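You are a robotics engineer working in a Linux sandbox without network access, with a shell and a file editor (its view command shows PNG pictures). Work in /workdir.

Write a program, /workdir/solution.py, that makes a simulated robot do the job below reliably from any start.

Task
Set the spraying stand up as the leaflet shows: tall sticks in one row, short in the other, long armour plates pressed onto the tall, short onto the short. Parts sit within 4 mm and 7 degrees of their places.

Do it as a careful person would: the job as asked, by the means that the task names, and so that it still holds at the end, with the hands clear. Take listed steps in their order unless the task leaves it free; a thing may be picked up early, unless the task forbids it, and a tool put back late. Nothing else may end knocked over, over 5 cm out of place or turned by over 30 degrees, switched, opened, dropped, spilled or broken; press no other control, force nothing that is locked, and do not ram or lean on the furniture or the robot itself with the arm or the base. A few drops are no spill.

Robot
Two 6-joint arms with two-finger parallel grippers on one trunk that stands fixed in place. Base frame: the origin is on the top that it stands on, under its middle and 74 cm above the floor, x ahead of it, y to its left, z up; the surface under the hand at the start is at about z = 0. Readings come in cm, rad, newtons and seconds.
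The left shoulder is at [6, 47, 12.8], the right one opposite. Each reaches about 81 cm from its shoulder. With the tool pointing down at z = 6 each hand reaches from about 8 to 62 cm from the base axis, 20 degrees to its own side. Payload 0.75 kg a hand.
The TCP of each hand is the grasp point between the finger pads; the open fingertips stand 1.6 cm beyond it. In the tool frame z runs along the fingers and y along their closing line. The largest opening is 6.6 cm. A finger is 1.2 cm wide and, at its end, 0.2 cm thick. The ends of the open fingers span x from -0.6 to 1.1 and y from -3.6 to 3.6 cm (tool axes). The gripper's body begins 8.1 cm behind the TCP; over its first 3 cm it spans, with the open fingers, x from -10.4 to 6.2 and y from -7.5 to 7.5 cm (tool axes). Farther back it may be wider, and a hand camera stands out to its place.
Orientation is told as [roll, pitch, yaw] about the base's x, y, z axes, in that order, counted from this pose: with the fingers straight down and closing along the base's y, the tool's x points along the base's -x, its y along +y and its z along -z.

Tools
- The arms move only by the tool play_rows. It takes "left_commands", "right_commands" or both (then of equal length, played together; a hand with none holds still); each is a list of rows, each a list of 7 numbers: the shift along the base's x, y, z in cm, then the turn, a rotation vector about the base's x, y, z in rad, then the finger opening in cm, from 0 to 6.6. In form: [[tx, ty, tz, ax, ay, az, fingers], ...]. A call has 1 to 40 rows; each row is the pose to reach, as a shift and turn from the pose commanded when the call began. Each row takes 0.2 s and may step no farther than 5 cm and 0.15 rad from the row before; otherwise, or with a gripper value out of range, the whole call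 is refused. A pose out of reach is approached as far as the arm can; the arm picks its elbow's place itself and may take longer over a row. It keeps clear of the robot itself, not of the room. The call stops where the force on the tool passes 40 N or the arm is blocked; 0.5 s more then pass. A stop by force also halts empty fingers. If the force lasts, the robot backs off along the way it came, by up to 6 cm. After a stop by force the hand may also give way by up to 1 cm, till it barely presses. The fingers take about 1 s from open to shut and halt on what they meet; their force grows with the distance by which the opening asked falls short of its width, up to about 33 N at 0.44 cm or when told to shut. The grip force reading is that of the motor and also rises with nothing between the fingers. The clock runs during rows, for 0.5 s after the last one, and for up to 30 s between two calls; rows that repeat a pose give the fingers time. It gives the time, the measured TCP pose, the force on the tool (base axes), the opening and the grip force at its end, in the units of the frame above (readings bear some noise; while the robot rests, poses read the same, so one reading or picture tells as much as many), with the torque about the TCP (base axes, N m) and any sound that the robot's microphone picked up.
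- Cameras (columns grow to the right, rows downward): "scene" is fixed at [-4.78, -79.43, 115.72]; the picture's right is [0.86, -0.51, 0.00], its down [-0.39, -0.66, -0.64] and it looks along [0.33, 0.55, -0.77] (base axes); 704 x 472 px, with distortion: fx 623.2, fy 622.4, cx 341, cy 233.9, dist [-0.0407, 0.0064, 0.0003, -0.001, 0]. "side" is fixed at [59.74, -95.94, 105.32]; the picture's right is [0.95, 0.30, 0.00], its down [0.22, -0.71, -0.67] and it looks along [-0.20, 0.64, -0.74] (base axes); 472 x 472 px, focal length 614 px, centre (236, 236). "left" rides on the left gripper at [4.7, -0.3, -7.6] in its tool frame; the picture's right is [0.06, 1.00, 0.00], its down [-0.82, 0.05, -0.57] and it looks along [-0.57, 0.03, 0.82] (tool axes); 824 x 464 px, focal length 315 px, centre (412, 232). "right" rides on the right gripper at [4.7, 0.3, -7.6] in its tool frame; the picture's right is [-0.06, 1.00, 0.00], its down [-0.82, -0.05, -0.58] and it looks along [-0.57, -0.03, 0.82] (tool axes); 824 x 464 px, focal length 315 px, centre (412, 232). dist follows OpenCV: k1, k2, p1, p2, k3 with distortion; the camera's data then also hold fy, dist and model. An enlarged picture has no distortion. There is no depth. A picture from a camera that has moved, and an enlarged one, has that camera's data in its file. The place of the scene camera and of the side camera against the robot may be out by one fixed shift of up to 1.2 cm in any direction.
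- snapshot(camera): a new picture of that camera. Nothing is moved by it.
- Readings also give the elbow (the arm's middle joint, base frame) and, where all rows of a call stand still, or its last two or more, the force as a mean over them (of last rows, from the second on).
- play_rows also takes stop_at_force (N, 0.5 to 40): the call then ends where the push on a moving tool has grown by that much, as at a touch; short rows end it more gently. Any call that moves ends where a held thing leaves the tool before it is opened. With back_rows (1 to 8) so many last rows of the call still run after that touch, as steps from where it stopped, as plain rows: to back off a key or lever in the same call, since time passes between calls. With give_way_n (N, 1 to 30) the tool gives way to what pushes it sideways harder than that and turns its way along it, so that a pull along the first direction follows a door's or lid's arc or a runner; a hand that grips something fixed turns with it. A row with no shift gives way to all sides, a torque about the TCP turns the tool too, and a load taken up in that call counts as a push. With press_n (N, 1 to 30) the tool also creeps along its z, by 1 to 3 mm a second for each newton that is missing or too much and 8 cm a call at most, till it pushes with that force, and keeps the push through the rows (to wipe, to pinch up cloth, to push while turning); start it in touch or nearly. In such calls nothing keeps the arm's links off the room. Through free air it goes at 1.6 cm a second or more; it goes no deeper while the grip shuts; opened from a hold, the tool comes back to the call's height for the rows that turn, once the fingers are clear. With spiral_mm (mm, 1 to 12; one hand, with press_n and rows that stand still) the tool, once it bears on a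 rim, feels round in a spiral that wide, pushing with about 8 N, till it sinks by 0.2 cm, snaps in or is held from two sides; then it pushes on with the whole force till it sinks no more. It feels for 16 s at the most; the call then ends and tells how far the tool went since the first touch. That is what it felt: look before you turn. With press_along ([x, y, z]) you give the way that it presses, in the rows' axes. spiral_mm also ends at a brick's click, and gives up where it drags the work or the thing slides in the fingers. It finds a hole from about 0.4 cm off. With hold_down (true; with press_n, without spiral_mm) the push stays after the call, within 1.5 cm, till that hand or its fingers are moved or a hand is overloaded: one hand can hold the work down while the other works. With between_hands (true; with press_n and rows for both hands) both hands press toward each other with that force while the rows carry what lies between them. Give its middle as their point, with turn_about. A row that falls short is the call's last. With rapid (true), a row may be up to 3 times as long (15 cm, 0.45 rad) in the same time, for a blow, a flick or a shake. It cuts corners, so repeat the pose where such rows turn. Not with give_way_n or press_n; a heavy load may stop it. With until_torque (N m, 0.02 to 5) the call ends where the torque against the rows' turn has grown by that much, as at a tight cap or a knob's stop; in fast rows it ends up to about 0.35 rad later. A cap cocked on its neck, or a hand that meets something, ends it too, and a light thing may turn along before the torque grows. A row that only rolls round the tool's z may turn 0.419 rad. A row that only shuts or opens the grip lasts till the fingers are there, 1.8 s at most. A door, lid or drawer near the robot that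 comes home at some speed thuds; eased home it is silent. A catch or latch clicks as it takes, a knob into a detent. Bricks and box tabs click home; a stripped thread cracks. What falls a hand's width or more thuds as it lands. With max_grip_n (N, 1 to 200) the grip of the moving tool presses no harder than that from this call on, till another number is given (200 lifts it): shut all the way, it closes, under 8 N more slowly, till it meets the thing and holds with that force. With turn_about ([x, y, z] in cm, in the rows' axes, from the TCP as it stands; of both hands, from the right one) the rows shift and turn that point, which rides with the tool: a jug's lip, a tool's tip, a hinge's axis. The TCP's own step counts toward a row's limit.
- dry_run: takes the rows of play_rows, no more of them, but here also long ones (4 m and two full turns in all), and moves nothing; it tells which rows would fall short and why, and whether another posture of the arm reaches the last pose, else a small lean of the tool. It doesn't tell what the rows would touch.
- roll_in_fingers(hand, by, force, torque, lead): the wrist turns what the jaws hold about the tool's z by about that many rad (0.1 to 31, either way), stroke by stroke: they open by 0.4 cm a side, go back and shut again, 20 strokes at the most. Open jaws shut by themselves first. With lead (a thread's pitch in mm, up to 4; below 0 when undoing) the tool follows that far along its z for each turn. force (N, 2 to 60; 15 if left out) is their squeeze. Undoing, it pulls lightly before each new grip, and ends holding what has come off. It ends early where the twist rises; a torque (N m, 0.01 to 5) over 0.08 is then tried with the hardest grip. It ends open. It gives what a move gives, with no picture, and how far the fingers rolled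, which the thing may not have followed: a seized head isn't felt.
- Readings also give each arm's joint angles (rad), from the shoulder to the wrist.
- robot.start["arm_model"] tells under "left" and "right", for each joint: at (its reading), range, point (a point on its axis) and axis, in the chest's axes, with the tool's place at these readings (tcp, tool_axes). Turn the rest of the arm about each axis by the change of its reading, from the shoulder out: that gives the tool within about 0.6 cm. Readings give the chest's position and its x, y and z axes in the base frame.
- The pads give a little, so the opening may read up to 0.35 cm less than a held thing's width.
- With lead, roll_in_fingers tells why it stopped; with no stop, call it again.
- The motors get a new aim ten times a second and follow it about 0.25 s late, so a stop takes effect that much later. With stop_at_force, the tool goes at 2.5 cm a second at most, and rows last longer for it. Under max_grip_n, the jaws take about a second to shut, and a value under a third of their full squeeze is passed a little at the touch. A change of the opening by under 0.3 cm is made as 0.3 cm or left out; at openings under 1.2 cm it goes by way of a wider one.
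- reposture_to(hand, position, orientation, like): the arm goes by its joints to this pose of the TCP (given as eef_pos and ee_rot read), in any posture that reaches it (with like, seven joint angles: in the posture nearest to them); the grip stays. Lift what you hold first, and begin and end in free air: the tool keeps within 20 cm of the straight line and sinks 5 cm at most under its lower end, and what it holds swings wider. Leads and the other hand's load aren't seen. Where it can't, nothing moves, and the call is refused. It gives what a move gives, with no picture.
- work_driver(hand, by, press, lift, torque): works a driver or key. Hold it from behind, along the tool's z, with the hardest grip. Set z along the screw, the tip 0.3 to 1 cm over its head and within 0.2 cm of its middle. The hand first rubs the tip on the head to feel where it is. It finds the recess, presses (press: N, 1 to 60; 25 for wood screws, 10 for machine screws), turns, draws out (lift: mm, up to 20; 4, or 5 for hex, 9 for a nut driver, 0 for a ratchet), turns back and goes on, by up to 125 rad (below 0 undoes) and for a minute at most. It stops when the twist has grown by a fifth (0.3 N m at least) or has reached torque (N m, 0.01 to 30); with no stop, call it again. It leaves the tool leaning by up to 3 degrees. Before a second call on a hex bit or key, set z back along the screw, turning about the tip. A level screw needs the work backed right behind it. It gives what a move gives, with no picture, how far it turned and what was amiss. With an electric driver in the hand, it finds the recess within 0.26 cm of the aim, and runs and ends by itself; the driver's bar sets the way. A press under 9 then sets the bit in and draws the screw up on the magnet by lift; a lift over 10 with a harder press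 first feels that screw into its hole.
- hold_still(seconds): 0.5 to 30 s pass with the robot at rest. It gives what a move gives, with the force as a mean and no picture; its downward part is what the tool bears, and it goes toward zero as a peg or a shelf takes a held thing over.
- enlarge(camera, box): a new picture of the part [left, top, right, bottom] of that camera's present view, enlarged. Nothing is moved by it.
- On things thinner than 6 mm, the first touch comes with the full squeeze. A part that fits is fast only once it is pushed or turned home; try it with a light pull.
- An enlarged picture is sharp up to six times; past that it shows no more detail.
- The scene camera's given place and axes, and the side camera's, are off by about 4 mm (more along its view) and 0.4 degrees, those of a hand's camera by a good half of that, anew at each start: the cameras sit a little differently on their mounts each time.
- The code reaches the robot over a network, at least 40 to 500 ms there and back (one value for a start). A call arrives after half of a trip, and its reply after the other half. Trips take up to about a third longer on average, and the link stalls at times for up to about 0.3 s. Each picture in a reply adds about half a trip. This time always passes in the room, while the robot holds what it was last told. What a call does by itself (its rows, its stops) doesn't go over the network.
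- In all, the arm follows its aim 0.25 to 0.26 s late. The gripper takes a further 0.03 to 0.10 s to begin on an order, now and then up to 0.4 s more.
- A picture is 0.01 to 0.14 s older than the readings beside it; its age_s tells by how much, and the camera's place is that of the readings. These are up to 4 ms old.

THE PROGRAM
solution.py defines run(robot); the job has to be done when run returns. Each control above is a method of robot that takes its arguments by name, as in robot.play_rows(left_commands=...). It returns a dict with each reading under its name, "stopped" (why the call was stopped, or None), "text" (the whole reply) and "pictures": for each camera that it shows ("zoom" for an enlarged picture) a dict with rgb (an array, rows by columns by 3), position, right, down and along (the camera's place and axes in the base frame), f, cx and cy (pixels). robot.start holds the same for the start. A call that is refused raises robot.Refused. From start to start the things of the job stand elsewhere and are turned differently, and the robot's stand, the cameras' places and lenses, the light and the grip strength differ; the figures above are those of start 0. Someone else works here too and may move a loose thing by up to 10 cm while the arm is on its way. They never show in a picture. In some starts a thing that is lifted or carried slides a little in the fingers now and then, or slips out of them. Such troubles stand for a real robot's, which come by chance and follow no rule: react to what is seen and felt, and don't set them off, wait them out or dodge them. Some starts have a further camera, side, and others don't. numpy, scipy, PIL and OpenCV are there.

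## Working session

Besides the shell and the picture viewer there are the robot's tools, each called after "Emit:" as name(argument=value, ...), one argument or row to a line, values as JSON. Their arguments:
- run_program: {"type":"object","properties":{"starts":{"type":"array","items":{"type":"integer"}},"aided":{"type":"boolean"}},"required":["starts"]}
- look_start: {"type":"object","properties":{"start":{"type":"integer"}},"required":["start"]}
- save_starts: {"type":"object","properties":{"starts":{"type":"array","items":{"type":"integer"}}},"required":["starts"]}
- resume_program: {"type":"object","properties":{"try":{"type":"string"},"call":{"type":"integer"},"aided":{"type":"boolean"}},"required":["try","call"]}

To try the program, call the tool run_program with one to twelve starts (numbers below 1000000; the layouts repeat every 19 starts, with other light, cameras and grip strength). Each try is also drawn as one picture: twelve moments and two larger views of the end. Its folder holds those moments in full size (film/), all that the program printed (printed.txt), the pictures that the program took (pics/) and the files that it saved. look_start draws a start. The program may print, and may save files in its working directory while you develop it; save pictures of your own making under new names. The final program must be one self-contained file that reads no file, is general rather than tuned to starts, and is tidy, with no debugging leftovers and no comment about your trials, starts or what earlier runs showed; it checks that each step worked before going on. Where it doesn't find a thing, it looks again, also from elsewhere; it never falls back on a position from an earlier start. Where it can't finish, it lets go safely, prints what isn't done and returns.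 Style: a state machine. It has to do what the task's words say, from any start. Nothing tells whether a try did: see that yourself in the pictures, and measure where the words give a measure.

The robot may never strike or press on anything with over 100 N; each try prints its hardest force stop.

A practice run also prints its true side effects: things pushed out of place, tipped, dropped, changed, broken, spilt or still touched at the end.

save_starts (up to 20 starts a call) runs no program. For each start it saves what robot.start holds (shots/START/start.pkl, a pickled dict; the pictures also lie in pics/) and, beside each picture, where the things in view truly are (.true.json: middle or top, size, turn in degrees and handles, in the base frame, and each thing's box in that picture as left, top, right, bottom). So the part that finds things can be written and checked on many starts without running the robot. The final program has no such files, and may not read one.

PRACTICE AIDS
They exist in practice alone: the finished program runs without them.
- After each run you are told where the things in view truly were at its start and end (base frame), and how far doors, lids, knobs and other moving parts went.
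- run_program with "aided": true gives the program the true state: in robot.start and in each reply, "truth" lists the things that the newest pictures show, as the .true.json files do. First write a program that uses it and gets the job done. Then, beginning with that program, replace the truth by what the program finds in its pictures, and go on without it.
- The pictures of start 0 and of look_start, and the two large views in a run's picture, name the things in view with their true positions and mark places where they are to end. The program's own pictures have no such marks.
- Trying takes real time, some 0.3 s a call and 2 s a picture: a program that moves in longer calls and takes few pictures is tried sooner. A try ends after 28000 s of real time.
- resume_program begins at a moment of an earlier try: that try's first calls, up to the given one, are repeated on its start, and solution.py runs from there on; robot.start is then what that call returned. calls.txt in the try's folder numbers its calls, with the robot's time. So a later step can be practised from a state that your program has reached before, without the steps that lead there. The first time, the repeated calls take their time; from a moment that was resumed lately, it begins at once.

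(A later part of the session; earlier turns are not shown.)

```bash
cd /workdir; cat src/70_plan.py src/80_hold.py
```

```text
# ----------------------------------------------------------------- planning

BACK_OFF, LIFT = 5.0, 3.2
MARGINS = (0.75, 0.4)


def corridor(tools):
    """Round each grasp: the poses that the open hand passes, then those of the laden one."""
    return np.array([tools, backed(tools, BACK_OFF / 2), backed(tools, BACK_OFF),
                     shifted(tools, LIFT / 2 * EZ), shifted(tools, LIFT * EZ)])


class Room:
    """The free space round one arm."""

    def __init__(self, world, arm, without=None):
        self.arm = arm
        grounds = world.grounds()
        table, (mat, half) = grounds[:2]
        self.floor = Solids([table, (mat, np.add(half, (0.25, 0.25, 0)))])
        self.things = Solids(grounds[2:] + world.fixtures() + world.part_boxes(without))

    def gaps(self, q, balls):
        """For each posture, how far these balls of the hand keep from the floor and from all else."""
        tools, joints = self.arm.bones(q)
        elbow, wrist = joints[..., 1:2, :], joints[..., 2:, :]
        centres = balls[:, :3] @ tools[..., :3, :3].swapaxes(-1, -2) + tools[..., None, :3, 3]
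        forearm = wrist + np.array([[0.2], [0.4], [0.6]]) * (elbow - wrist)
        jutting = (balls[:, 3] > 1) & (np.hypot(balls[:, 0], balls[:, 1]) > 4)
        own = np.linalg.norm(centres[..., jutting, None, :] - forearm[..., None, :, :], axis=-1).min(-1)
        own = (own - balls[jutting, 3] - 2.5).min(-1)
        others = np.minimum((self.things.distance(centres) - balls[:, 3]).min(-1),
                            self.things.distance(forearm).min(-1) - 3.5)
        return (self.floor.distance(centres) - balls[:, 3]).min(-1), np.minimum(others, own)

    def strain(self, tools, widths):
        """What it costs the arm to take these grasps, as if nothing stood in the way; inf where it can't."""
        tilt = np.arccos(np.clip(-tools[..., 2, 2], -1, 1))
        use = tilt < 63 * DEG
        cost = np.full(use.shape, np.inf)
        if use.any():
            tips = np.vstack([finger_corners(0, side, FINGER[:1]) for side in (-1, 1)])
            spread = np.broadcast_to(widths, use.shape)[use, None, None] / 2 + MARGINS[-1]
            tips = tips + spread * np.outer(np.repeat([-1, 1], 4), EY)
            tips = tips @ tools[use][:, :3, :3].swapaxes(1, 2) + tools[use][:, None, :3, 3]
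            use[use] = self.floor.distance(tips).min(-1) > 0.06
        if use.any():
            q = self.arm.joints_for(corridor(tools[use])[::2])
            comfort = self.arm.kin.comfort(q).min(0)
            total = (1.5 * ramp(comfort, 0.35, 0.0) ** 2 + 0.15 * np.abs(q[0, :, 3]) + 0.1 * np.abs(q[0, :, 5])
                     + 2.5 * ramp(tilt[use], 22 * DEG, 63 * DEG) ** 2)
            cost[use] = np.where(comfort > 0.03, total, np.inf)
        return cost

    def crowding(self, tools, width):
        """What the things near the hand add to the cost of these grasps, and how far to open for each."""
        def gap(q, opening):
            floor, others = self.gaps(q, hand_balls(opening))
            return np.minimum(8 * floor, others).min(0)

        q = self.arm.joints_for(corridor(tools))
        openings = np.minimum(width + 2 * np.array(MARGINS), WIDE_OPEN)
        gaps = np.minimum([gap(q[:3], opening) for opening in openings], gap(q[3:], width))
        costs = np.where(gaps > 0.25, 2.5 * ramp(gaps, 1.4, 0.2) ** 2, np.inf) + [[0.0], [0.5]]
        return costs.min(0), openings[costs.argmin(0)]

    def opening_for(self, tool, width):
        """How far to open for this one grasp; None if it can't be taken."""
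        if np.isfinite(self.strain(tool[None], width)[0]):
            costs, openings = self.crowding(tool[None], width)
            if np.isfinite(costs[0]):
                return openings[0]
        return None

    def _leeway(self, waypoints, balls):
        """By how much a path keeps the distance that is asked of it, and its least distance."""
        pieces = [np.linspace(a, b, int(np.abs(b - a).max() / 0.03) + 2) for a, b in zip(waypoints, waypoints[1:])]
        q = np.vstack(pieces)
        floor, others = self.gaps(q, balls)
        gaps = np.minimum(floor, others)
        way = 8 * np.r_[0, np.cumsum(np.abs(np.diff(q, axis=0)).max(1))]
        asked = np.minimum(np.minimum(gaps[0] + way, gaps[-1] + way[-1] - way) - 0.25, 2.0)
        return (gaps - asked).min(), gaps.min() - min(gaps[0], gaps[-1], 0.8)

    def path(self, goal, balls):
        """Joint waypoints from where the arm is to the posture goal."""
        kin, start = self.arm.kin, self.arm.q
        if kin.comfort(goal) < 0:
            raise Trouble(f"a pose is out of the {self.arm.name} arm's reach")
        up = np.eye(6)[1] * kin.signs[1]
        lifts = sorted(itertools.product((0, 0.12, 0.25, 0.45), repeat=2), key=sum)
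        paths = [[start + a * up, goal + b * up] for a, b in lifts]
        drawn_in = kin.inverse(pose(kin.shoulder + (30, 0, 14), tool_rotation(0, 15 * DEG)))
        for a, b in lifts:
            ends = [np.r_[q[0], drawn_in[1:5], q[5]] for q in (start, goal)]
            paths.append([start + a * up, *ends, goal + b * up])
        best = (-np.inf, None)
        for path in paths:
            waypoints = [start, *path, goal]
            leeway, least = self._leeway(waypoints, balls)
            if least > -0.3 and leeway > best[0]:
                best = leeway, [b for a, b in zip(waypoints, waypoints[1:]) if np.any(a != b)]
            if best[0] >= 0:
                break
        if best[1] is None:
            raise Trouble(f"there is no free way for the {self.arm.name} arm")
        return best[1] or [goal]


class Reach:
    """What it costs each arm to hold a part with each grasp in one place; crowding is added when asked for."""
    UNCHECKED = 0.1

    def __init__(self, rooms, kind, place, grasps, settling=(0,)):
        self.rooms, self.place, self.grasps = rooms, place, grasps
        poses, extras = [], []
        for roll in settling:
            tipped = place.T @ pose(rotation=rot(EX * roll))
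            rise = (np.abs(tipped[2, :3]) - np.abs(place.T[2, :3])) @ kind.half
            poses += list(shifted(tipped, rise * EZ) @ kind.SYMMETRIES)
            extras += [0.8 * (roll != 0)] * len(kind.SYMMETRIES)
        self.poses = np.array(poses)
        tools = self.poses[:, None] @ grasps.tools
        self.costs = np.array([room.strain(tools, grasps.widths) for room in rooms]) + np.c_[extras]
        if place.in_hole or place.mount:
            self.costs[..., ~grasps.firm] = np.inf
        self.best = self.costs.min(1) + self.UNCHECKED
        self.choices = {}

    def check(self, arm, grasp):
        """Works out the true cost; tells whether it was known before."""
        if (arm, grasp) in self.choices:
            return True
        costs = self.costs[arm, :, grasp]
        order = np.argsort(costs)[:max(1, min(12, np.isfinite(costs).sum()))]
        self.best[arm, grasp], self.choices[arm, grasp] = np.inf, None
        if np.isfinite(costs[order[0]]):
            tools = self.poses[order] @ self.grasps.tools[grasp]
            crowding, openings = self.rooms[arm].crowding(tools, self.grasps.widths[grasp])
            k = np.argmin(costs[order] + crowding)
            self.best[arm, grasp] = costs[order[k]] + crowding[k]
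            self.choices[arm, grasp] = self.poses[order[k]], openings[k]
        return False


@dataclass
class Leg:
    """One transfer of a part: by which arm and grasp (the tool in the part's axes), and where to."""
    cost: float
    arm: Arm
    part: Part
    grasp: np.ndarray
    width: float
    opening: float
    place: Place


class Planner:
    """Finds the cheapest way for parts of one kind to their places, by way of resting places if need be."""
    LEG_COST = 2.0

    def __init__(self, world, kind, parts, random):
        self.world, self.kind, self.arms = world, kind, world.arms
        self.rooms = [Room(world, arm) for arm in self.arms]
        self.sources = []
        for part in parts:
            rooms = [Room(world, arm, part) for arm in self.arms]
            self.sources.append(Reach(rooms, kind, Place(part.T, part=part), kind.grasps))
            self.sources[-1].costs += part.failures * random.uniform(0.7, 2.3, self.sources[-1].costs.shape)
        self.stages = None

    def _stage(self):
        places = self.world.resting_places(self.kind)
        self.stages = [(Reach(self.rooms, self.kind, place, self.kind.grasps, self.kind.SETTLING),
                        Reach(self.rooms, self.kind, place, self.kind.grasps)) for place in places]

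    def _cheapest(self, goals, stages):
        """The cheapest chain of (reach, arm, grasp) by the costs as they are known so far, and its cost."""
        takes, puts = self.sources + [take for _, take in stages], goals + [put for put, _ in stages]
        take = np.array([reach.best for reach in takes]) + self.kind.grasps.costs + self.LEG_COST
        put = np.array([reach.best for reach in puts])
        to_go = np.r_[np.zeros(len(goals)), np.full(len(stages), np.inf)]
        for _ in range(4):
            held = put + to_go[:, None, None]
            totals = (take + held.min(0)).reshape(len(takes), -1)
            to_go[len(goals):] = totals[len(self.sources):].min(1)
        index = totals[:len(self.sources)].min(1).argmin()
        cost, chain = totals[index].min(), []
        while np.isfinite(cost):
            arm, grasp = np.unravel_index(totals[index].argmin(), put.shape[1:])
            target = held[:, arm, grasp].argmin()
            chain += [(takes[index], arm, grasp), (puts[target], arm, grasp)]
            if target < len(goals):
                break
            index = target - len(goals) + len(self.sources)
        return cost, chain

    def _settled(self, goals, stages):
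        while True:
            cost, chain = self._cheapest(goals, stages)
            if all([reach.check(arm, grasp) for reach, arm, grasp in chain]):
                return cost, chain

    def route(self, places, direct=False):
        """The first leg of the cheapest way to any of these places, or None."""
        if not self.sources or not places:
            return None
        goals = [Reach(self.rooms, self.kind, place, self.kind.grasps) for place in places]
        cost, chain = self._settled(goals, [])
        if cost > 2 * self.LEG_COST + 1 and not direct:
            if self.stages is None:
                self._stage()
            cost, chain = self._settled(goals, [stage for stage in self.stages
                                                if all(np.linalg.norm(stage[0].place.T[:2, 3] - place.T[:2, 3]) > 1
                                                       for place in places if place.mount)])
        if not chain:
            return None
        (source, arm, grasp), (target, _, _) = chain[:2]
        taken, opening = source.choices[arm, grasp]
        part, grasps = source.place.part, self.kind.grasps
        return Leg(cost, self.arms[arm], part, inv(part.T) @ taken @ grasps.tools[grasp],
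                   grasps.widths[grasp], opening, target.place)


def find_handle(world, part, T, random):
    """A leg that takes a mounted plate by its sides as if it had the pose T, or None."""
    grasps, place = part.kind.grasps, Place(T, in_hole=True)
    reach = Reach([Room(world, arm, part) for arm in world.arms], part.kind, place, grasps)
    extras = grasps.costs + part.failures * random.uniform(0, 0.7, reach.best.shape)
    while True:
        arm, grasp = np.unravel_index(np.argmin(reach.best + extras), extras.shape)
        if np.isinf(reach.best[arm, grasp]):
            return None
        if reach.check(arm, grasp):
            taken, opening = reach.choices[arm, grasp]
            return Leg(reach.best[arm, grasp], world.arms[arm], part, inv(T) @ taken @ grasps.tools[grasp],
                       grasps.widths[grasp], opening, place)


def find_drop(world, hold):
    """A tool pose that brings a part, however it is held, down on a free spot of the mat; or None."""
    turns = np.array([pose(rotation=tool_rotation(yaw * DEG, lean * DEG))
                      for yaw in range(0, 360, 30) for lean in range(-50, 51, 10)])
    balls = hold.balls()
    lowest = (turns[:, 2, :3] @ balls[:, :3].T - balls[:, 3]).min(1)
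    middles = turns[:, :3, :3] @ hold.T[:3, 3]
    room, best = Room(world, hold.arm), (np.inf, None)
    for spot in world.free_spots(hold.kind):
        tools = shifted(turns, np.c_[spot[:2] - middles[:, :2], MAT_TOP + 0.15 - lowest])
        costs = room.strain(tools, hold.width) + 3 * (middles[:, 2] - lowest)
        usable = np.flatnonzero(np.isfinite(costs))
        if len(usable):
            costs[usable] += room.crowding(tools[usable], hold.width)[0]
            best = min(best, (costs.min(), tools[costs.argmin()]), key=lambda entry: entry[0])
    return best[1]


def find_vantage(world, points, weights, at_work, random):
    """The arm and the tool pose from which most of these weighted points show, or None."""
    count, solids, best = 400, world.solids(), (0.0, None)
    targets = points[random.choice(len(points), count, p=weights / weights.sum())]
    tools = np.array([pose(target, tool_rotation(random.uniform(-np.pi, np.pi), random.uniform(-15, 40) * DEG))
                      for target in targets])
    for arm in world.arms:
        camera = arm.camera_in_tool()
        aims = apply(camera, np.outer(random.uniform(16, 25, count), unit((0, -0.3, 1))))
        poses = shifted(tools, -np.einsum("nij,nj->ni", tools[:, :3, :3], aims))
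        q = arm.joints_for(poses)
        use = arm.kin.comfort(q) > 0.1
        poses, q, cameras = poses[use], q[use], poses[use] @ camera
        x, y, z = np.moveaxis((points - cameras[:, None, :3, 3]) @ cameras[:, :3, :3], -1, 0)
        clear_of_fingers = (y < -0.15 * z) | (np.abs(x) < 0.28 * z)
        worth = weights * ramp(z, 55, 20) * (np.abs(x) < 1.15 * z) * (np.abs(y) < 0.65 * z) * clear_of_fingers
        worth *= (1 + 0.3 * (arm is at_work)) / (1 + 0.08 * np.abs(q - arm.q).max(-1, keepdims=True))
        ranking = np.argsort(-worth.sum(1))[:40]
        if len(ranking):
            roomy = np.minimum(*Room(world, arm).gaps(q[ranking], hand_balls(WIDE_OPEN))) > 1.8
            for k in ranking[roomy][:12]:
                eye = cameras[k, :3, 3]
                score = np.sum(worth[k] * (solids.hit(eye, points - eye) > 0.95))
                best = max(best, (score, (arm, poses[k])), key=lambda entry: entry[0])
    return best[1]


# ------------------------------------------------------- a part in the fingers

class Hold:
    """A part between the fingers; T is its pose in the tool's axes."""
    PADS = pose((0.15, 0, 0.9))

    def __init__(self, arm, part, width):
        self.arm, self.part, self.kind, self.width = arm, part, part.kind, width
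        self.T = inv(arm.tool) @ part.T
        self.T[1, 3] = 0.0
        if isinstance(self.kind, Stick):
            axis = unit(self.T[:3, 2] * [1, 0, 1])
            self.T[:3, :3] = np.c_[np.cross(EY, axis), EY, axis]
            self.pinch = apply(self.T, apply(inv(self.T), self.PADS[:3, 3]) * EZ)
        self.taken = self.T
        self.attempts = 0

    @property
    def lost(self):
        return self.arm.opening < 0.6

    @property
    def square(self):
        """Whether the opening is what the part's width lets expect."""
        return abs(self.arm.opening + 0.12 - self.width) < 0.14

    @property
    def firm(self):
        """Whether the part is held so that it can be mounted."""
        return isinstance(self.kind, Stick) or (abs(self.T[1, 1]) > np.cos(7 * DEG) and self.T[2, 2] < -0.5
                                                and abs(apply(inv(self.T), self.PADS[:3, 3])[0]) < 1.0)

    @property
    def foot(self):
        """The middle of the part's underside, in the tool's axes."""
        return apply(self.T, -self.kind.half * EZ)

    def balls(self):
        own = np.c_[apply(self.T, self.kind.balls[:, :3]), self.kind.balls[:, 3]]
        return np.vstack([hand_balls(self.width), own])

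    def _fit_stick(self, view):
        """A stick slides along itself and swings about the pads: its coloured run tells how far."""
        kind = self.kind
        across, _, along = apply(inv(self.T), self.pinch)
        start, pinch = view.tool @ self.T @ pose(across * EX), along * EZ
        pivot = fit_pose(kind, start, [view], start @ pose(pinch), (1e-3, 0.25, 1e-3, 3 * DEG, 1e-3, 1e-3),
                         (0.3, 0.15)).T @ pose(pinch)
        turns, slides = (grid.ravel() for grid in np.meshgrid(np.arange(-40, 40.1, 1) * DEG, np.arange(-3, 3, 0.1)))
        depths = np.array([-0.4, -0.2, -0.1, 0.1, 0.2, 0.4, 0.8, 1.5])
        front = np.sign(apply(inv(pivot), view.eye)[0]) * 0.4
        probes = np.array([(front, y, z) for y in (-0.45, 0.45) for z in np.r_[kind.low + depths, kind.high - depths]])
        points = apply(pivot, (probes - pinch + slides[:, None, None] * EZ) @ rot(np.outer(turns, EY)).swapaxes(1, 2))
        wrong = np.where(view.shows(points), np.abs(view.colour_at(kind.colour, points) - np.tile(depths > 0, 4)), 0.15)
        k = np.argmin(wrong.sum(1) + 0.6 * np.abs(slides) + 3 * np.abs(turns))
        frame = pivot @ pose(rotation=rot(EY * turns[k]))
        sigma = (0.2, 0.25, 0.5, 3 * DEG, 10 * DEG, 1e-3)
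        return fit_pose(kind, frame @ pose(slides[k] * EZ - pinch), [view], frame, sigma, (0.25, 0.12, 0.12))

    def _fit_plate(self, view):
        pads = view.tool @ self.PADS
        askew = 1.5 * DEG if self.square else 15 * DEG
        sigma = (0.25, 0.25, 0.25, askew, 8 * DEG, askew)

        def fitted(step):
            start = nudged(pads, np.array(step, float)) @ inv(self.PADS) @ self.taken
            return fit_pose(self.kind, start, [view], pads, sigma, (0.4, 0.2, 0.1))

        fit = fitted([0] * 6)
        if fit.found < 0.8:
            steps = [(x, 0, z, 0, turn * DEG, 0) for x in (-0.7, 0, 0.7) for z in (-0.7, 0, 0.7)
                     for turn in (-25, 0, 25)]
            other = max(map(fitted, steps), key=lambda fit: fit.found * fit.seen)
            if other.found * other.seen > fit.found * fit.seen + 0.15:
                fit, self.taken = other, inv(view.tool) @ other.T
        return fit

    def measure(self, view, world):
        """Fits the part's pose in the fingers anew, and hides it in the view; tells whether it showed."""
        whole = copy.copy(view)
        whole.masks = dict(view.masks, free=np.pad(~view.blank()[2:-2, 2:-2], 2))
        sight = world.sight(whole, apply(view.tool, self.T[:3, 3]), self.kind.half.max() + 4) or whole
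        self.fit = fit = self._fit_stick(sight) if isinstance(self.kind, Stick) else self._fit_plate(sight)
        if fit.found > 0.5:
            self.T = inv(view.tool) @ fit.T
        box = apply(view.tool @ self.T, CORNERS * (self.kind.half + 0.3))
        view.masks["free"] = view.masks["free"] & ~view.silhouette(box)
        return fit.found > 0.5
```

```bash
cd /workdir; cat src/90_job.py; cat dev/dbg.py dev/stop.py
```

```text
# -------------------------------------------------------- the state machine

class State(enum.Enum):
    ORIENT = "calibrate the arms and find the fixtures"
    CHOOSE = "decide which part goes where next"
    SEARCH = "look for parts that are not accounted for"
    APPROACH = "hover over the part and measure it"
    GRIP = "close the fingers on the part"
    CARRY = "bring the part over its place"
    ALIGN = "line the part up just above its place"
    INSERT = "put a stick into its hole"
    PRESS = "press a plate onto its stick"
    SET_DOWN = "lay a part on the mat"
    LAY_ASIDE = "get rid of a part that is held badly"
    RELEASE = "let go and draw back"
    CHECK = "see that the part is where it was put"
    THUMB = "press a stiff plate home with the shut fingers"
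    TURN = "turn a mounted plate into line"
    INSPECT = "look over the whole stand"
    RECOVER = "get clear after a step went wrong"
    FINISH = "park the arms and report"


class Job:
    # Tool poses for the first looks, for the left arm: offset from the mat's middle, yaw and lean in degrees.
    SURVEY = [((0, 37, 25), -90, -10), ((-8, 25, 22), 0, -15), ((-10, 20, 20), -180, -5),
              ((4, 17, 20), -70, 5), ((-6, 22, 17), -45, 20), ((6, 32, 20), 40, 0)]
    MAX_TROUBLES, MAX_SEARCHES, MAX_INSPECTIONS, MAX_STATES = 40, 14, 16, 1200
    MAX_FAILURES = 5
    SKEW_TOLERANCE = 3.5 * DEG

    def __init__(self, robot):
        self.robot = robot
        self.random = np.random.default_rng(0)
        self.balance = {name: white_balance(picture["rgb"]) for name, picture in robot.start["pictures"].items()}
        self.world = self.locator = self.arm = None
        self.leg = self.hold = self.place = self.goal = None
        self.twist, self.opening = np.eye(4), WIDE_OPEN
        self.troubles = self.searches = self.inspections = 0
        self.cleared, self.inspected = set(), set()

    def run(self):
        state = State.ORIENT
        for _ in range(self.MAX_STATES):
            state = self.step(state)
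            if state is State.FINISH or self.troubles > self.MAX_TROUBLES:
                break
        if self.hold:
            self.step(State.LAY_ASIDE)
        self.step(State.FINISH)

    def step(self, state):
        try:
            return getattr(self, state.name.lower())()
        except (Trouble, self.robot.Refused) as trouble:
            print(f"Could not {state.value}: {trouble}")
            self.troubles += 1
            return State.FINISH if state is State.ORIENT else State.RECOVER

    # Looking and moving

    def look(self):
        name = self.arm.name
        picture = self.robot.snapshot(camera=name)["pictures"][name]
        if self.balance[name] is None:
            self.balance[name] = white_balance(picture["rgb"])
        view = View(picture, self.balance["scene"] if self.balance[name] is None else self.balance[name])
        view.marks = self.locator.locate(self.arm, view)
        return view

    def travel(self, T, opening=None):
        arm = self.arm
        balls = self.hold.balls() if self.hold else hand_balls(max(arm.opening, opening))
        waypoints = Room(self.world, arm).path(arm.joints_for(T), balls)
        arm.grip = arm.grip if self.hold else opening
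        arm.move(waypoints)

    def park(self):
        self.travel(pose(self.arm.kin.shoulder + (27, 0, 11), tool_rotation(0, 10 * DEG)), self.arm.grip)

    def use(self, arm):
        """Makes this arm the one at work; the other one waits at its own side."""
        if self.arm not in (None, arm):
            self.park()
        self.arm = arm

    def look_at(self, points, weights):
        vantage = find_vantage(self.world, points, weights, self.arm, self.random)
        if vantage is None:
            raise Trouble("no arm can get a view")
        self.use(vantage[0])
        self.travel(vantage[1], WIDE_OPEN)
        return self.look()

    def survey(self, arm, jitter):
        self.use(arm)
        views = []
        for shift, yaw, lean in self.SURVEY:
            position = self.world.mat[:3, 3] + np.multiply(shift, (1, arm.side, 1))
            position[:2] += self.random.uniform(-jitter, jitter, 2)
            self.travel(pose(position, tool_rotation(yaw * arm.side * DEG, lean * DEG)), WIDE_OPEN)
            views.append(self.look())
        return [view for view in views if view.marks]

    def find_racks_and_leaflet(self, views):
        """Seeks them in these views; tells whether both racks are known now."""
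        world = self.world
        for kind in (TALL_STICK, SHORT_STICK):
            rack = None if kind in world.racks else find_rack(views, world.mat, kind)
            if rack is not None:
                world.add_rack(kind, rack, views)
        world.leaflet = find_leaflet(views, world.mat)
        return len(world.racks) == 2

    def measure_hold(self):
        view = self.look()
        if self.hold.lost or not self.hold.measure(view, self.world):
            raise Trouble(f"the {self.hold.kind.name} does not show in the fingers")
        return view

    def place_pose(self):
        """The pose in which the held part is to be let go."""
        return (self.world.seat(*self.place.mount) if self.place.mount else self.place.T) @ self.twist

    def over_place(self, height):
        """The point so far above where the held part's foot is to end."""
        return apply(self.place_pose(), (height - self.hold.kind.half[2]) * EZ)

    def miss(self):
        """How far the held part's foot is beside its place, and how far above it."""
        gap = apply(self.arm.tool, self.hold.foot) - self.over_place(0)
        return np.linalg.norm(gap[:2]), gap[2]

    def reach_mounted(self, T):
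        """Hovers over the mounted plate in question as if it had the pose T; returns the leg that grips it so."""
        part = self.world.mounted[self.place.mount]
        part.failures += 1
        self.inspected.clear()
        leg = find_handle(self.world, part, T, self.random)
        if leg is None:
            raise Trouble(f"the {part.kind.name} is out of reach")
        self.use(leg.arm)
        self.travel(backed(T @ leg.grasp, BACK_OFF), leg.opening)
        self.look()
        return leg

    # Choosing

    def planner(self, kind, parts, world=None):
        return Planner(world or self.world, kind, parts, self.random)

    def blocked_later(self):
        """A leg that moves a plate from where the growing rows would wall it in, or None."""
        world, later = self.world, copy.copy(self.world)
        stand = Solids([(world.calibration.stand, (*STAND_HALF, STAND_TOP))])
        for part in world.loose:
            kind, earlier = part.kind, list(STEPS)[:list(STEPS).index(part.kind)]
            pending = {place.mount: Part(other, place.T) for other in earlier for place in world.open_places(other)}
            if isinstance(kind, Stick) or not pending or part in self.cleared or stand.distance(part.centre) > 5.9:
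                continue
            later.loose = [other for other in world.loose if other.kind not in earlier]
            later.mounted = {**world.mounted, **pending}
            now, then = (self.planner(kind, [part], state).route(state.resting_places(kind), direct=True)
                         for state in (world, later))
            if now and (then is None or then.cost > now.cost + 1.5) and part.failures < 3:
                return self.planner(kind, [part]).route(world.resting_places(kind, upright=True)) or now
            self.cleared.add(part)
        return None

    def next_leg(self, kind):
        """The next leg towards the place that is begun or, else, the one that is hardest to fill."""
        world = self.world
        parts = [part for part in world.loose if part.kind is kind and part.failures < self.MAX_FAILURES]
        planner = self.planner(kind, parts)
        places = [place for place in world.open_places(kind) if world.is_free(kind, place.T)]
        for choice in ([place for place in places if place.mount == self.goal], places):
            routes = [(leg, place) for place in choice for leg in [planner.route([place])] if leg]
            if routes:
                leg, place = max(routes, key=lambda route: route[0].cost)
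                self.goal = place.mount
                return leg
        for part in world.loose:
            if not all(world.is_free(kind, place.T, only=part) for place in world.open_places(kind)):
                return self.planner(part.kind, [part]).route(world.resting_places(part.kind))
        return None

    def touch_up(self):
        """The state that sets right a mounted plate which is not home or not in line, or None."""
        for mount, part in self.world.mounted.items():
            if isinstance(part.kind, Plate) and part.failures < self.MAX_FAILURES:
                self.place = Place(self.world.seat(*mount), mount=mount)
                if not part.home and part.failures < 2:
                    return State.THUMB
                if abs(self.world.skew(mount)) > self.SKEW_TOLERANCE:
                    return State.TURN
        return None

    # States

    def orient(self):
        pictures = self.robot.start["pictures"]
        fixed = [name for name in ("scene", "side") if self.balance.get(name) is not None]
        mat = find_mat([View(pictures[name], self.balance[name]) for name in fixed]) if fixed else None
        if mat is None:
            raise Trouble("the mat does not show")
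        calibration = Calibration(("left", "right"), np.r_[mat[:2, 3], 0])
        arms = [Arm(self.robot, name, calibration) for name in ("left", "right")]
        self.world, self.locator, self.arm = World(calibration, mat, arms), Locator(calibration, mat), arms[1]
        views = {arm: [] for arm in arms}
        for turn, arm in enumerate(3 * arms):
            views[arm] = views[arm][-3:] + self.survey(arm, 3.0 * (turn > 1))
            seen = sum(views.values(), [])
            stand = find_stand(seen, mat) if seen and not self.locator.stand_known else None
            if stand is not None:
                calibration.x[:3], self.locator.stand_known = stand, True
            if self.locator.stand_known and min(map(len, views.values())) >= 3 and self.find_racks_and_leaflet(seen):
                self.world.suspect()
                for view in seen:
                    self.world.scan(view)
                return State.CHOOSE
        raise Trouble("the stand or a rack of sticks does not show")

    def choose(self):
        world = self.world
        kind = next((kind for kind in STEPS if world.open_places(kind)), None)
        state = self.touch_up()
        if state or kind is None:
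            return state or State.INSPECT
        if any(world.missing(kind) > 0 for kind in STEPS) and self.searches < self.MAX_SEARCHES:
            return State.SEARCH
        self.leg = self.blocked_later() or self.next_leg(kind)
        if self.leg is None:
            self.searches, self.troubles = 0, self.troubles + 5
            world.loose = [part for part in world.loose if part.kind is not kind]
            world.suspect()
            raise Trouble(f"no {kind.name} is in sight and in reach")
        return State.APPROACH

    def search(self):
        world = self.world
        self.searches += 1
        doubtful = [part.centre + 0.7 * EZ for part in world.loose if isinstance(part.kind, Plate)
                    and max((sight.scale_at(part.centre) for sight in part.sights), default=0) < 12]
        world.scan(self.look_at(np.vstack([world.cells, *doubtful]), np.r_[world.unseen + 1e-6, [3.0] * len(doubtful)]))
        if all(world.missing(kind) <= 0 for kind in STEPS):
            self.searches = 0
        return State.CHOOSE

    def approach(self):
        leg, world = self.leg, self.world
        part, kind = leg.part, leg.part.kind
        part.failures += 0.4
        self.inspected.clear()
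        self.use(leg.arm)
        for _ in range(3):
            hover = backed(part.T @ leg.grasp, BACK_OFF)
            self.travel(hover, leg.opening)
            view = self.look()
            if not world.study(part, view):
                world.forget(part)
            world.scan(view)
            leg.opening = Room(world, self.arm, part).opening_for(part.T @ leg.grasp, leg.width)
            if part not in world.loose or part.kind is not kind or leg.opening is None:
                break
            if is_near(hover, backed(part.T @ leg.grasp, BACK_OFF), 1.0, 8 * DEG):
                return State.GRIP
        return State.CHOOSE

    def grip(self):
        leg, arm, part = self.leg, self.arm, self.leg.part
        part.failures += 0.6
        arm.grip, before = leg.opening, part.T
        arm.glide(backed(part.T @ leg.grasp, 2.2))
        if not self.world.study(part, self.look()) or not is_near(before, part.T, 0.6, 10 * DEG):
            raise Trouble(f"the {part.kind.name} is not where it was")
        if arm.settle(part.T @ leg.grasp, Hold.PADS[:3, 3]) > 0.5:
            raise Trouble(f"the fingers do not get down to the {part.kind.name}")
        hold = Hold(arm, part, leg.width)
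        arm.set_grip(0)
        if not leg.width - 0.45 < arm.opening < leg.width + 0.6:
            raise Trouble(f"the fingers closed to {arm.opening} cm on a {part.kind.name}")
        self.hold, self.place, self.twist = hold, leg.place, np.eye(4)
        self.world.loose.remove(part)
        if isinstance(part.kind, Stick) and part.upright:
            arm.creep(hold.pinch, part.centre * [1, 1, 0] + (apply(arm.tool, hold.pinch)[2] + 1.2) * EZ, stride=0.65)
        arm.glide(shifted(arm.tool, (part.centre[2] + LIFT - apply(arm.tool, hold.T[:3, 3])[2]) * EZ), speed=1.0)
        return State.CARRY

    def carry(self):
        hold, world = self.hold, self.world
        hold.attempts += 1
        if hold.attempts > 9:
            return State.LAY_ASIDE
        self.measure_hold()
        room, grasps = Room(world, self.arm), Grasps([(inv(hold.T), hold.width, 0.0, hold.firm)])
        places = []
        if hold.attempts <= 6:
            places = [self.place] + (world.open_places(hold.kind) if self.place.mount else [])
        for place in places + world.resting_places(hold.kind):
            on_mat = not (place.mount or place.in_hole)
            reach = Reach([room], hold.kind, place, grasps, hold.kind.SETTLING if on_mat else (0,))
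            reach.check(0, 0)
            if np.isfinite(reach.best[0, 0]) and world.is_free(hold.kind, place.T):
                chosen, self.opening = reach.choices[0, 0]
                self.place, self.twist = place, inv(place.T) @ chosen
                self.travel(shifted(chosen @ inv(hold.T), LIFT * EZ))
                return State.ALIGN
        return State.LAY_ASIDE

    def align(self):
        hold, arm, place = self.hold, self.arm, self.place
        before = hold.T
        self.world.scan(self.measure_hold())
        if not is_near(before, hold.T, 0.8, 8 * DEG) or not self.world.is_free(hold.kind, place.T):
            return State.CARRY
        if not (place.mount or place.in_hole):
            return State.SET_DOWN
        if np.linalg.norm(offset(self.place_pose(), arm.tool @ hold.T)[3:]) > 2 * DEG or self.miss()[0] > 0.5:
            arm.glide(shifted(self.place_pose() @ inv(hold.T), (LIFT - 0.3) * EZ), speed=1.0)
        stick = isinstance(hold.kind, Stick)
        arm.creep(hold.foot, self.over_place(0.4 + (Stick.PEG if stick else Stick.PIN)), stride=0.7)
        for _ in range(3):
            self.measure_hold()
            if self.miss()[0] < 0.17:
                return State.INSERT if stick else State.PRESS
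            arm.trim(hold.foot, self.over_place(0))
        raise Trouble(f"the {hold.kind.name} does not come over its place")

    def insert(self):
        """Once the peg is well in its hole it is never drawn out again: askew, it would lift the stand."""
        hold, arm = self.hold, self.arm
        self.world.calibration.loosen_stand()
        arm.creep(hold.foot, self.over_place(Stick.PEG - 0.8))
        self.measure_hold()
        aside, height = self.miss()
        if aside > 0.4 or height > Stick.PEG - 0.35:
            raise Trouble(f"the {hold.kind.name} misses its hole")
        arm.creep(hold.pinch, self.over_place(np.linalg.norm(hold.pinch - hold.foot)))
        return State.RELEASE

    def press(self):
        hold, arm = self.hold, self.arm
        self.world.calibration.loosen_stand()
        snaps = arm.snaps
        arm.creep(hold.foot, self.over_place(0.3))
        for force in arm.push(hold.foot, (3, 6, 9, 12, 14, 16, 18, 20, 22, 24, 26)):
            height = self.miss()[1]
            if arm.snaps > snaps or height < -0.45 or (force >= 6 and height > 0.65):
                break
        arm.relax()
        hold.part.home = arm.snaps > snaps
        if not hold.part.home:
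            self.measure_hold()
            if not is_near(arm.tool @ hold.T, self.place_pose(), 0.5, 10 * DEG):
                raise Trouble(f"the {hold.kind.name} does not go onto its pin")
        return State.RELEASE

    def set_down(self):
        self.arm.settle(shifted(self.place_pose() @ inv(self.hold.T), 0.08 * EZ), self.hold.T[:3, 3])
        return State.RELEASE

    def lay_aside(self):
        arm, hold = self.arm, self.hold
        tool = find_drop(self.world, hold)
        if tool is None:
            raise Trouble("there is no free spot on the mat")
        self.travel(shifted(tool, LIFT * EZ))
        self.look()
        arm.settle(tool, hold.T[:3, 3])
        arm.set_grip(arm.opening + 1.5)
        self.hold, self.searches = None, 0
        self.world.suspect(apply(arm.tool, hold.T[:3, 3]))
        arm.glide(backed(arm.tool, BACK_OFF))
        self.world.scan(self.look())
        return State.CHOOSE

    def release(self):
        arm, part, place = self.arm, self.hold.part, self.place
        arm.set_grip(self.opening)
        self.hold, part.T, part.sights, part.failures = None, place.T, [], 0
        if place.mount:
            self.world.mounted[place.mount] = part
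        else:
            self.world.loose.append(part)
        arm.glide(backed(arm.tool, BACK_OFF))
        return State.CHECK

    def check(self):
        view = self.look()
        if self.place.mount:
            self.world.verify(self.place.mount, view)
        self.world.scan(view)
        return State.CHOOSE

    def thumb(self):
        mount = self.place.mount
        part = self.world.mounted[mount]
        leg = self.reach_mounted(self.place.T)
        arm, snaps = self.arm, self.arm.snaps
        arm.set_grip(0)
        tool = self.world.seat(*mount) @ leg.grasp
        tip = min(finger_corners(0, 1, FINGER[:1])[::2], key=lambda corner: apply(tool, corner)[2])
        tool = shifted(tool, apply(self.world.seat(*mount), part.kind.half * EZ) - apply(tool, tip))
        if arm.settle(shifted(tool, 0.7 * EZ), tip) > 0.3:
            raise Trouble(f"the fingers do not come over the {part.kind.name}")
        arm.glide(shifted(tool, 0.2 * EZ), speed=0.5)
        for _ in arm.push(tip, range(4, 37, 4)):
            if arm.snaps > snaps or apply(arm.tool, tip)[2] < apply(tool, tip)[2] - 0.6:
                break
        arm.relax()
        part.home = arm.snaps > snaps
        arm.glide(shifted(backed(arm.tool, BACK_OFF - 2), EZ))
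        arm.set_grip(WIDE_OPEN)
        return State.CHECK

    def turn(self):
        """Fingers that shut on a plate's sides turn it, with its stick, into line with themselves."""
        mount = self.place.mount
        skew = self.world.skew(mount)
        twist = flat_pose(0, 0, skew - np.clip(skew, -20 * DEG, 20 * DEG))
        leg = self.reach_mounted(self.place.T @ twist)
        arm, aim = self.arm, self.world.seat(*mount) @ twist
        arm.glide(backed(aim @ leg.grasp, 2.2))
        if arm.settle(aim @ leg.grasp, Hold.PADS[:3, 3]) > 0.3:
            raise Trouble(f"the fingers do not get round the {leg.part.kind.name}")
        arm.set_grip(0)
        arm.set_grip(leg.opening)
        leg.part.T = aim
        arm.glide(backed(arm.tool, BACK_OFF))
        return State.CHECK

    def inspect(self):
        world = self.world
        waiting = [mount for mount in world.mounted if isinstance(mount[0], Plate) and mount not in self.inspected]
        if not waiting or self.inspections >= self.MAX_INSPECTIONS:
            return State.FINISH
        self.inspections += 1
        view = self.look_at(np.array([world.seat(*mount)[:3, 3] + 0.8 * EZ for mount in waiting]), np.ones(len(waiting)))
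        self.inspected.update(mount for mount in waiting if world.verify(mount, view))
        return State.CHOOSE

    def recover(self):
        arm, hold = self.arm, self.hold
        if hold and not hold.lost:
            aside, height = self.miss()
            if aside < 2 and height < LIFT - 0.5:
                arm.creep(hold.foot, apply(arm.tool, hold.foot) + (LIFT - max(height, 0)) * EZ)
            return State.CARRY
        if hold:
            self.hold, self.searches = None, 0
            self.world.suspect(arm.tool[:3, 3])
        arm.set_grip(max(arm.opening + 1.0, 3.0))
        if np.minimum(*Room(self.world, arm).gaps(arm.q, hand_balls(arm.opening))) < 1.5:
            arm.glide(backed(arm.tool, 4.0))
        self.world.scan(self.look())
        return State.CHOOSE

    def finish(self):
        mounted = self.world.mounted if self.world else {}
        undone = [f"{kind.name} {hole % 4 + 1}" for kind, holes in STEPS.items() for hole in holes
                  if (kind, hole) not in mounted or (isinstance(kind, Plate) and not (
                      mounted[kind, hole].home and abs(self.world.skew((kind, hole))) < 7 * DEG))]
        print("Not done: " + ", ".join(undone) if undone else "The stand is set up.")
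        if self.arm:
            self.park()
        return State.FINISH


def run(robot):
    Job(robot).run()




import pickle,time,traceback,builtins
np.set_printoptions(precision=2,suppress=True,linewidth=200)
class Spy:
    def __init__(s,robot): s.r=robot; s.calls=[]; s.start=robot.start; s.Refused=robot.Refused; s.last=robot.start
    def __getattr__(s,n):
        f=getattr(s.r,n)
        def g(**k):
            r=f(**k); s.last=r; s.calls.append((n,k,{a:b for a,b in r.items() if a not in('pictures','text')})); return r
        return g
class DevJob(Job):
    STOP=None
    def __init__(s,robot):
        super().__init__(robot);s.log=[];s.f=open('trace.txt','w');s.state=None;s.t0=time.time()
    def note(s,*a): builtins.print(*a,file=s.f,flush=True)
    def step(s,state):
        s.state=state;t=time.process_time();n=len(s.robot.calls)
        new=super().step(state)
        x=''
        if state is State.CHOOSE and new is State.APPROACH:
            l=s.leg;x=f'{l.arm.name} {l.part.kind.name} {l.part.centre} up{l.part.T[2,:3]} w{l.width} -> {l.place.mount[1] if l.place.mount else l.place.T[:3,3]} cost {l.cost:.1f} z{(l.part.T@l.grasp)[:3,2]}'
        if state in(State.ORIENT,State.SEARCH) and s.world: x=str([s.world.missing(k) for k in STEPS])
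        if s.hold and hasattr(s.hold,'fit'): x+=f' hold {s.hold.T[:3,3]} found {s.hold.fit.found:.2f} seen {s.hold.fit.seen:.2f} miss {np.array(s.miss())}'
        if state is State.CHECK and s.place.mount in s.world.mounted: x=str(offset(s.world.seat(*s.place.mount),s.world.mounted[s.place.mount].T)*[1,1,1,57,57,57])+str(s.world.mounted[s.place.mount].home)
        s.note(f"{state.name}>{new.name} call {n}-{len(s.robot.calls)} look {len(s.log)} t {s.robot.last.get('t')} cpu {time.process_time()-t:.1f} {x}")
        if s.STOP and s.STOP(s): return State.FINISH
        return new
    def look(s):
        v=super().look();w=s.world;h=s.hold
        s.log.append(dict(state=s.state.name,call=len(s.robot.calls),arm=s.arm.name,T=v.T,tool=v.tool,q=s.arm.q,opening=s.arm.opening,marks=v.marks,stand=w.calibration.stand,mat=w.mat,bal=s.balance[s.arm.name],
            racks={k.name:r for k,r in w.racks.items()},leaflet=w.leaflet,loose=[(p.kind.name,p.T) for p in w.loose],mounted=[(k.name,i) for k,i in w.mounted],hold=h and (h.kind.name,h.T,h.width),
            target=s.leg and (s.leg.part.kind.name,s.leg.part.T),truth=s.robot.last.get('truth'),x=w.calibration.x.copy()))
        return v
def run(robot):
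    global print
    job=DevJob(Spy(robot));count=[0]
    def print(*a):
        job.note('##',*a)
        if isinstance(a[0],str) and a[0].startswith(('Could','Not','The')):
            count[0]+=1
            if count[0]<5 or not a[0].startswith('Could'): builtins.print(str(a[0])[:150])
    try: job.run()
    except Exception: builtins.print(traceback.format_exc()[-700:]);job.note(traceback.format_exc())
    finally:
        pickle.dump(job.log,open('log.pkl','wb'));pickle.dump(job.robot.calls,open('calls.pkl','wb'));job.f.close()
        builtins.print('real',round(time.time()-job.t0),'cpu',round(time.process_time()),'troubles',job.troubles)
Job.MAX_TROUBLES=5
```

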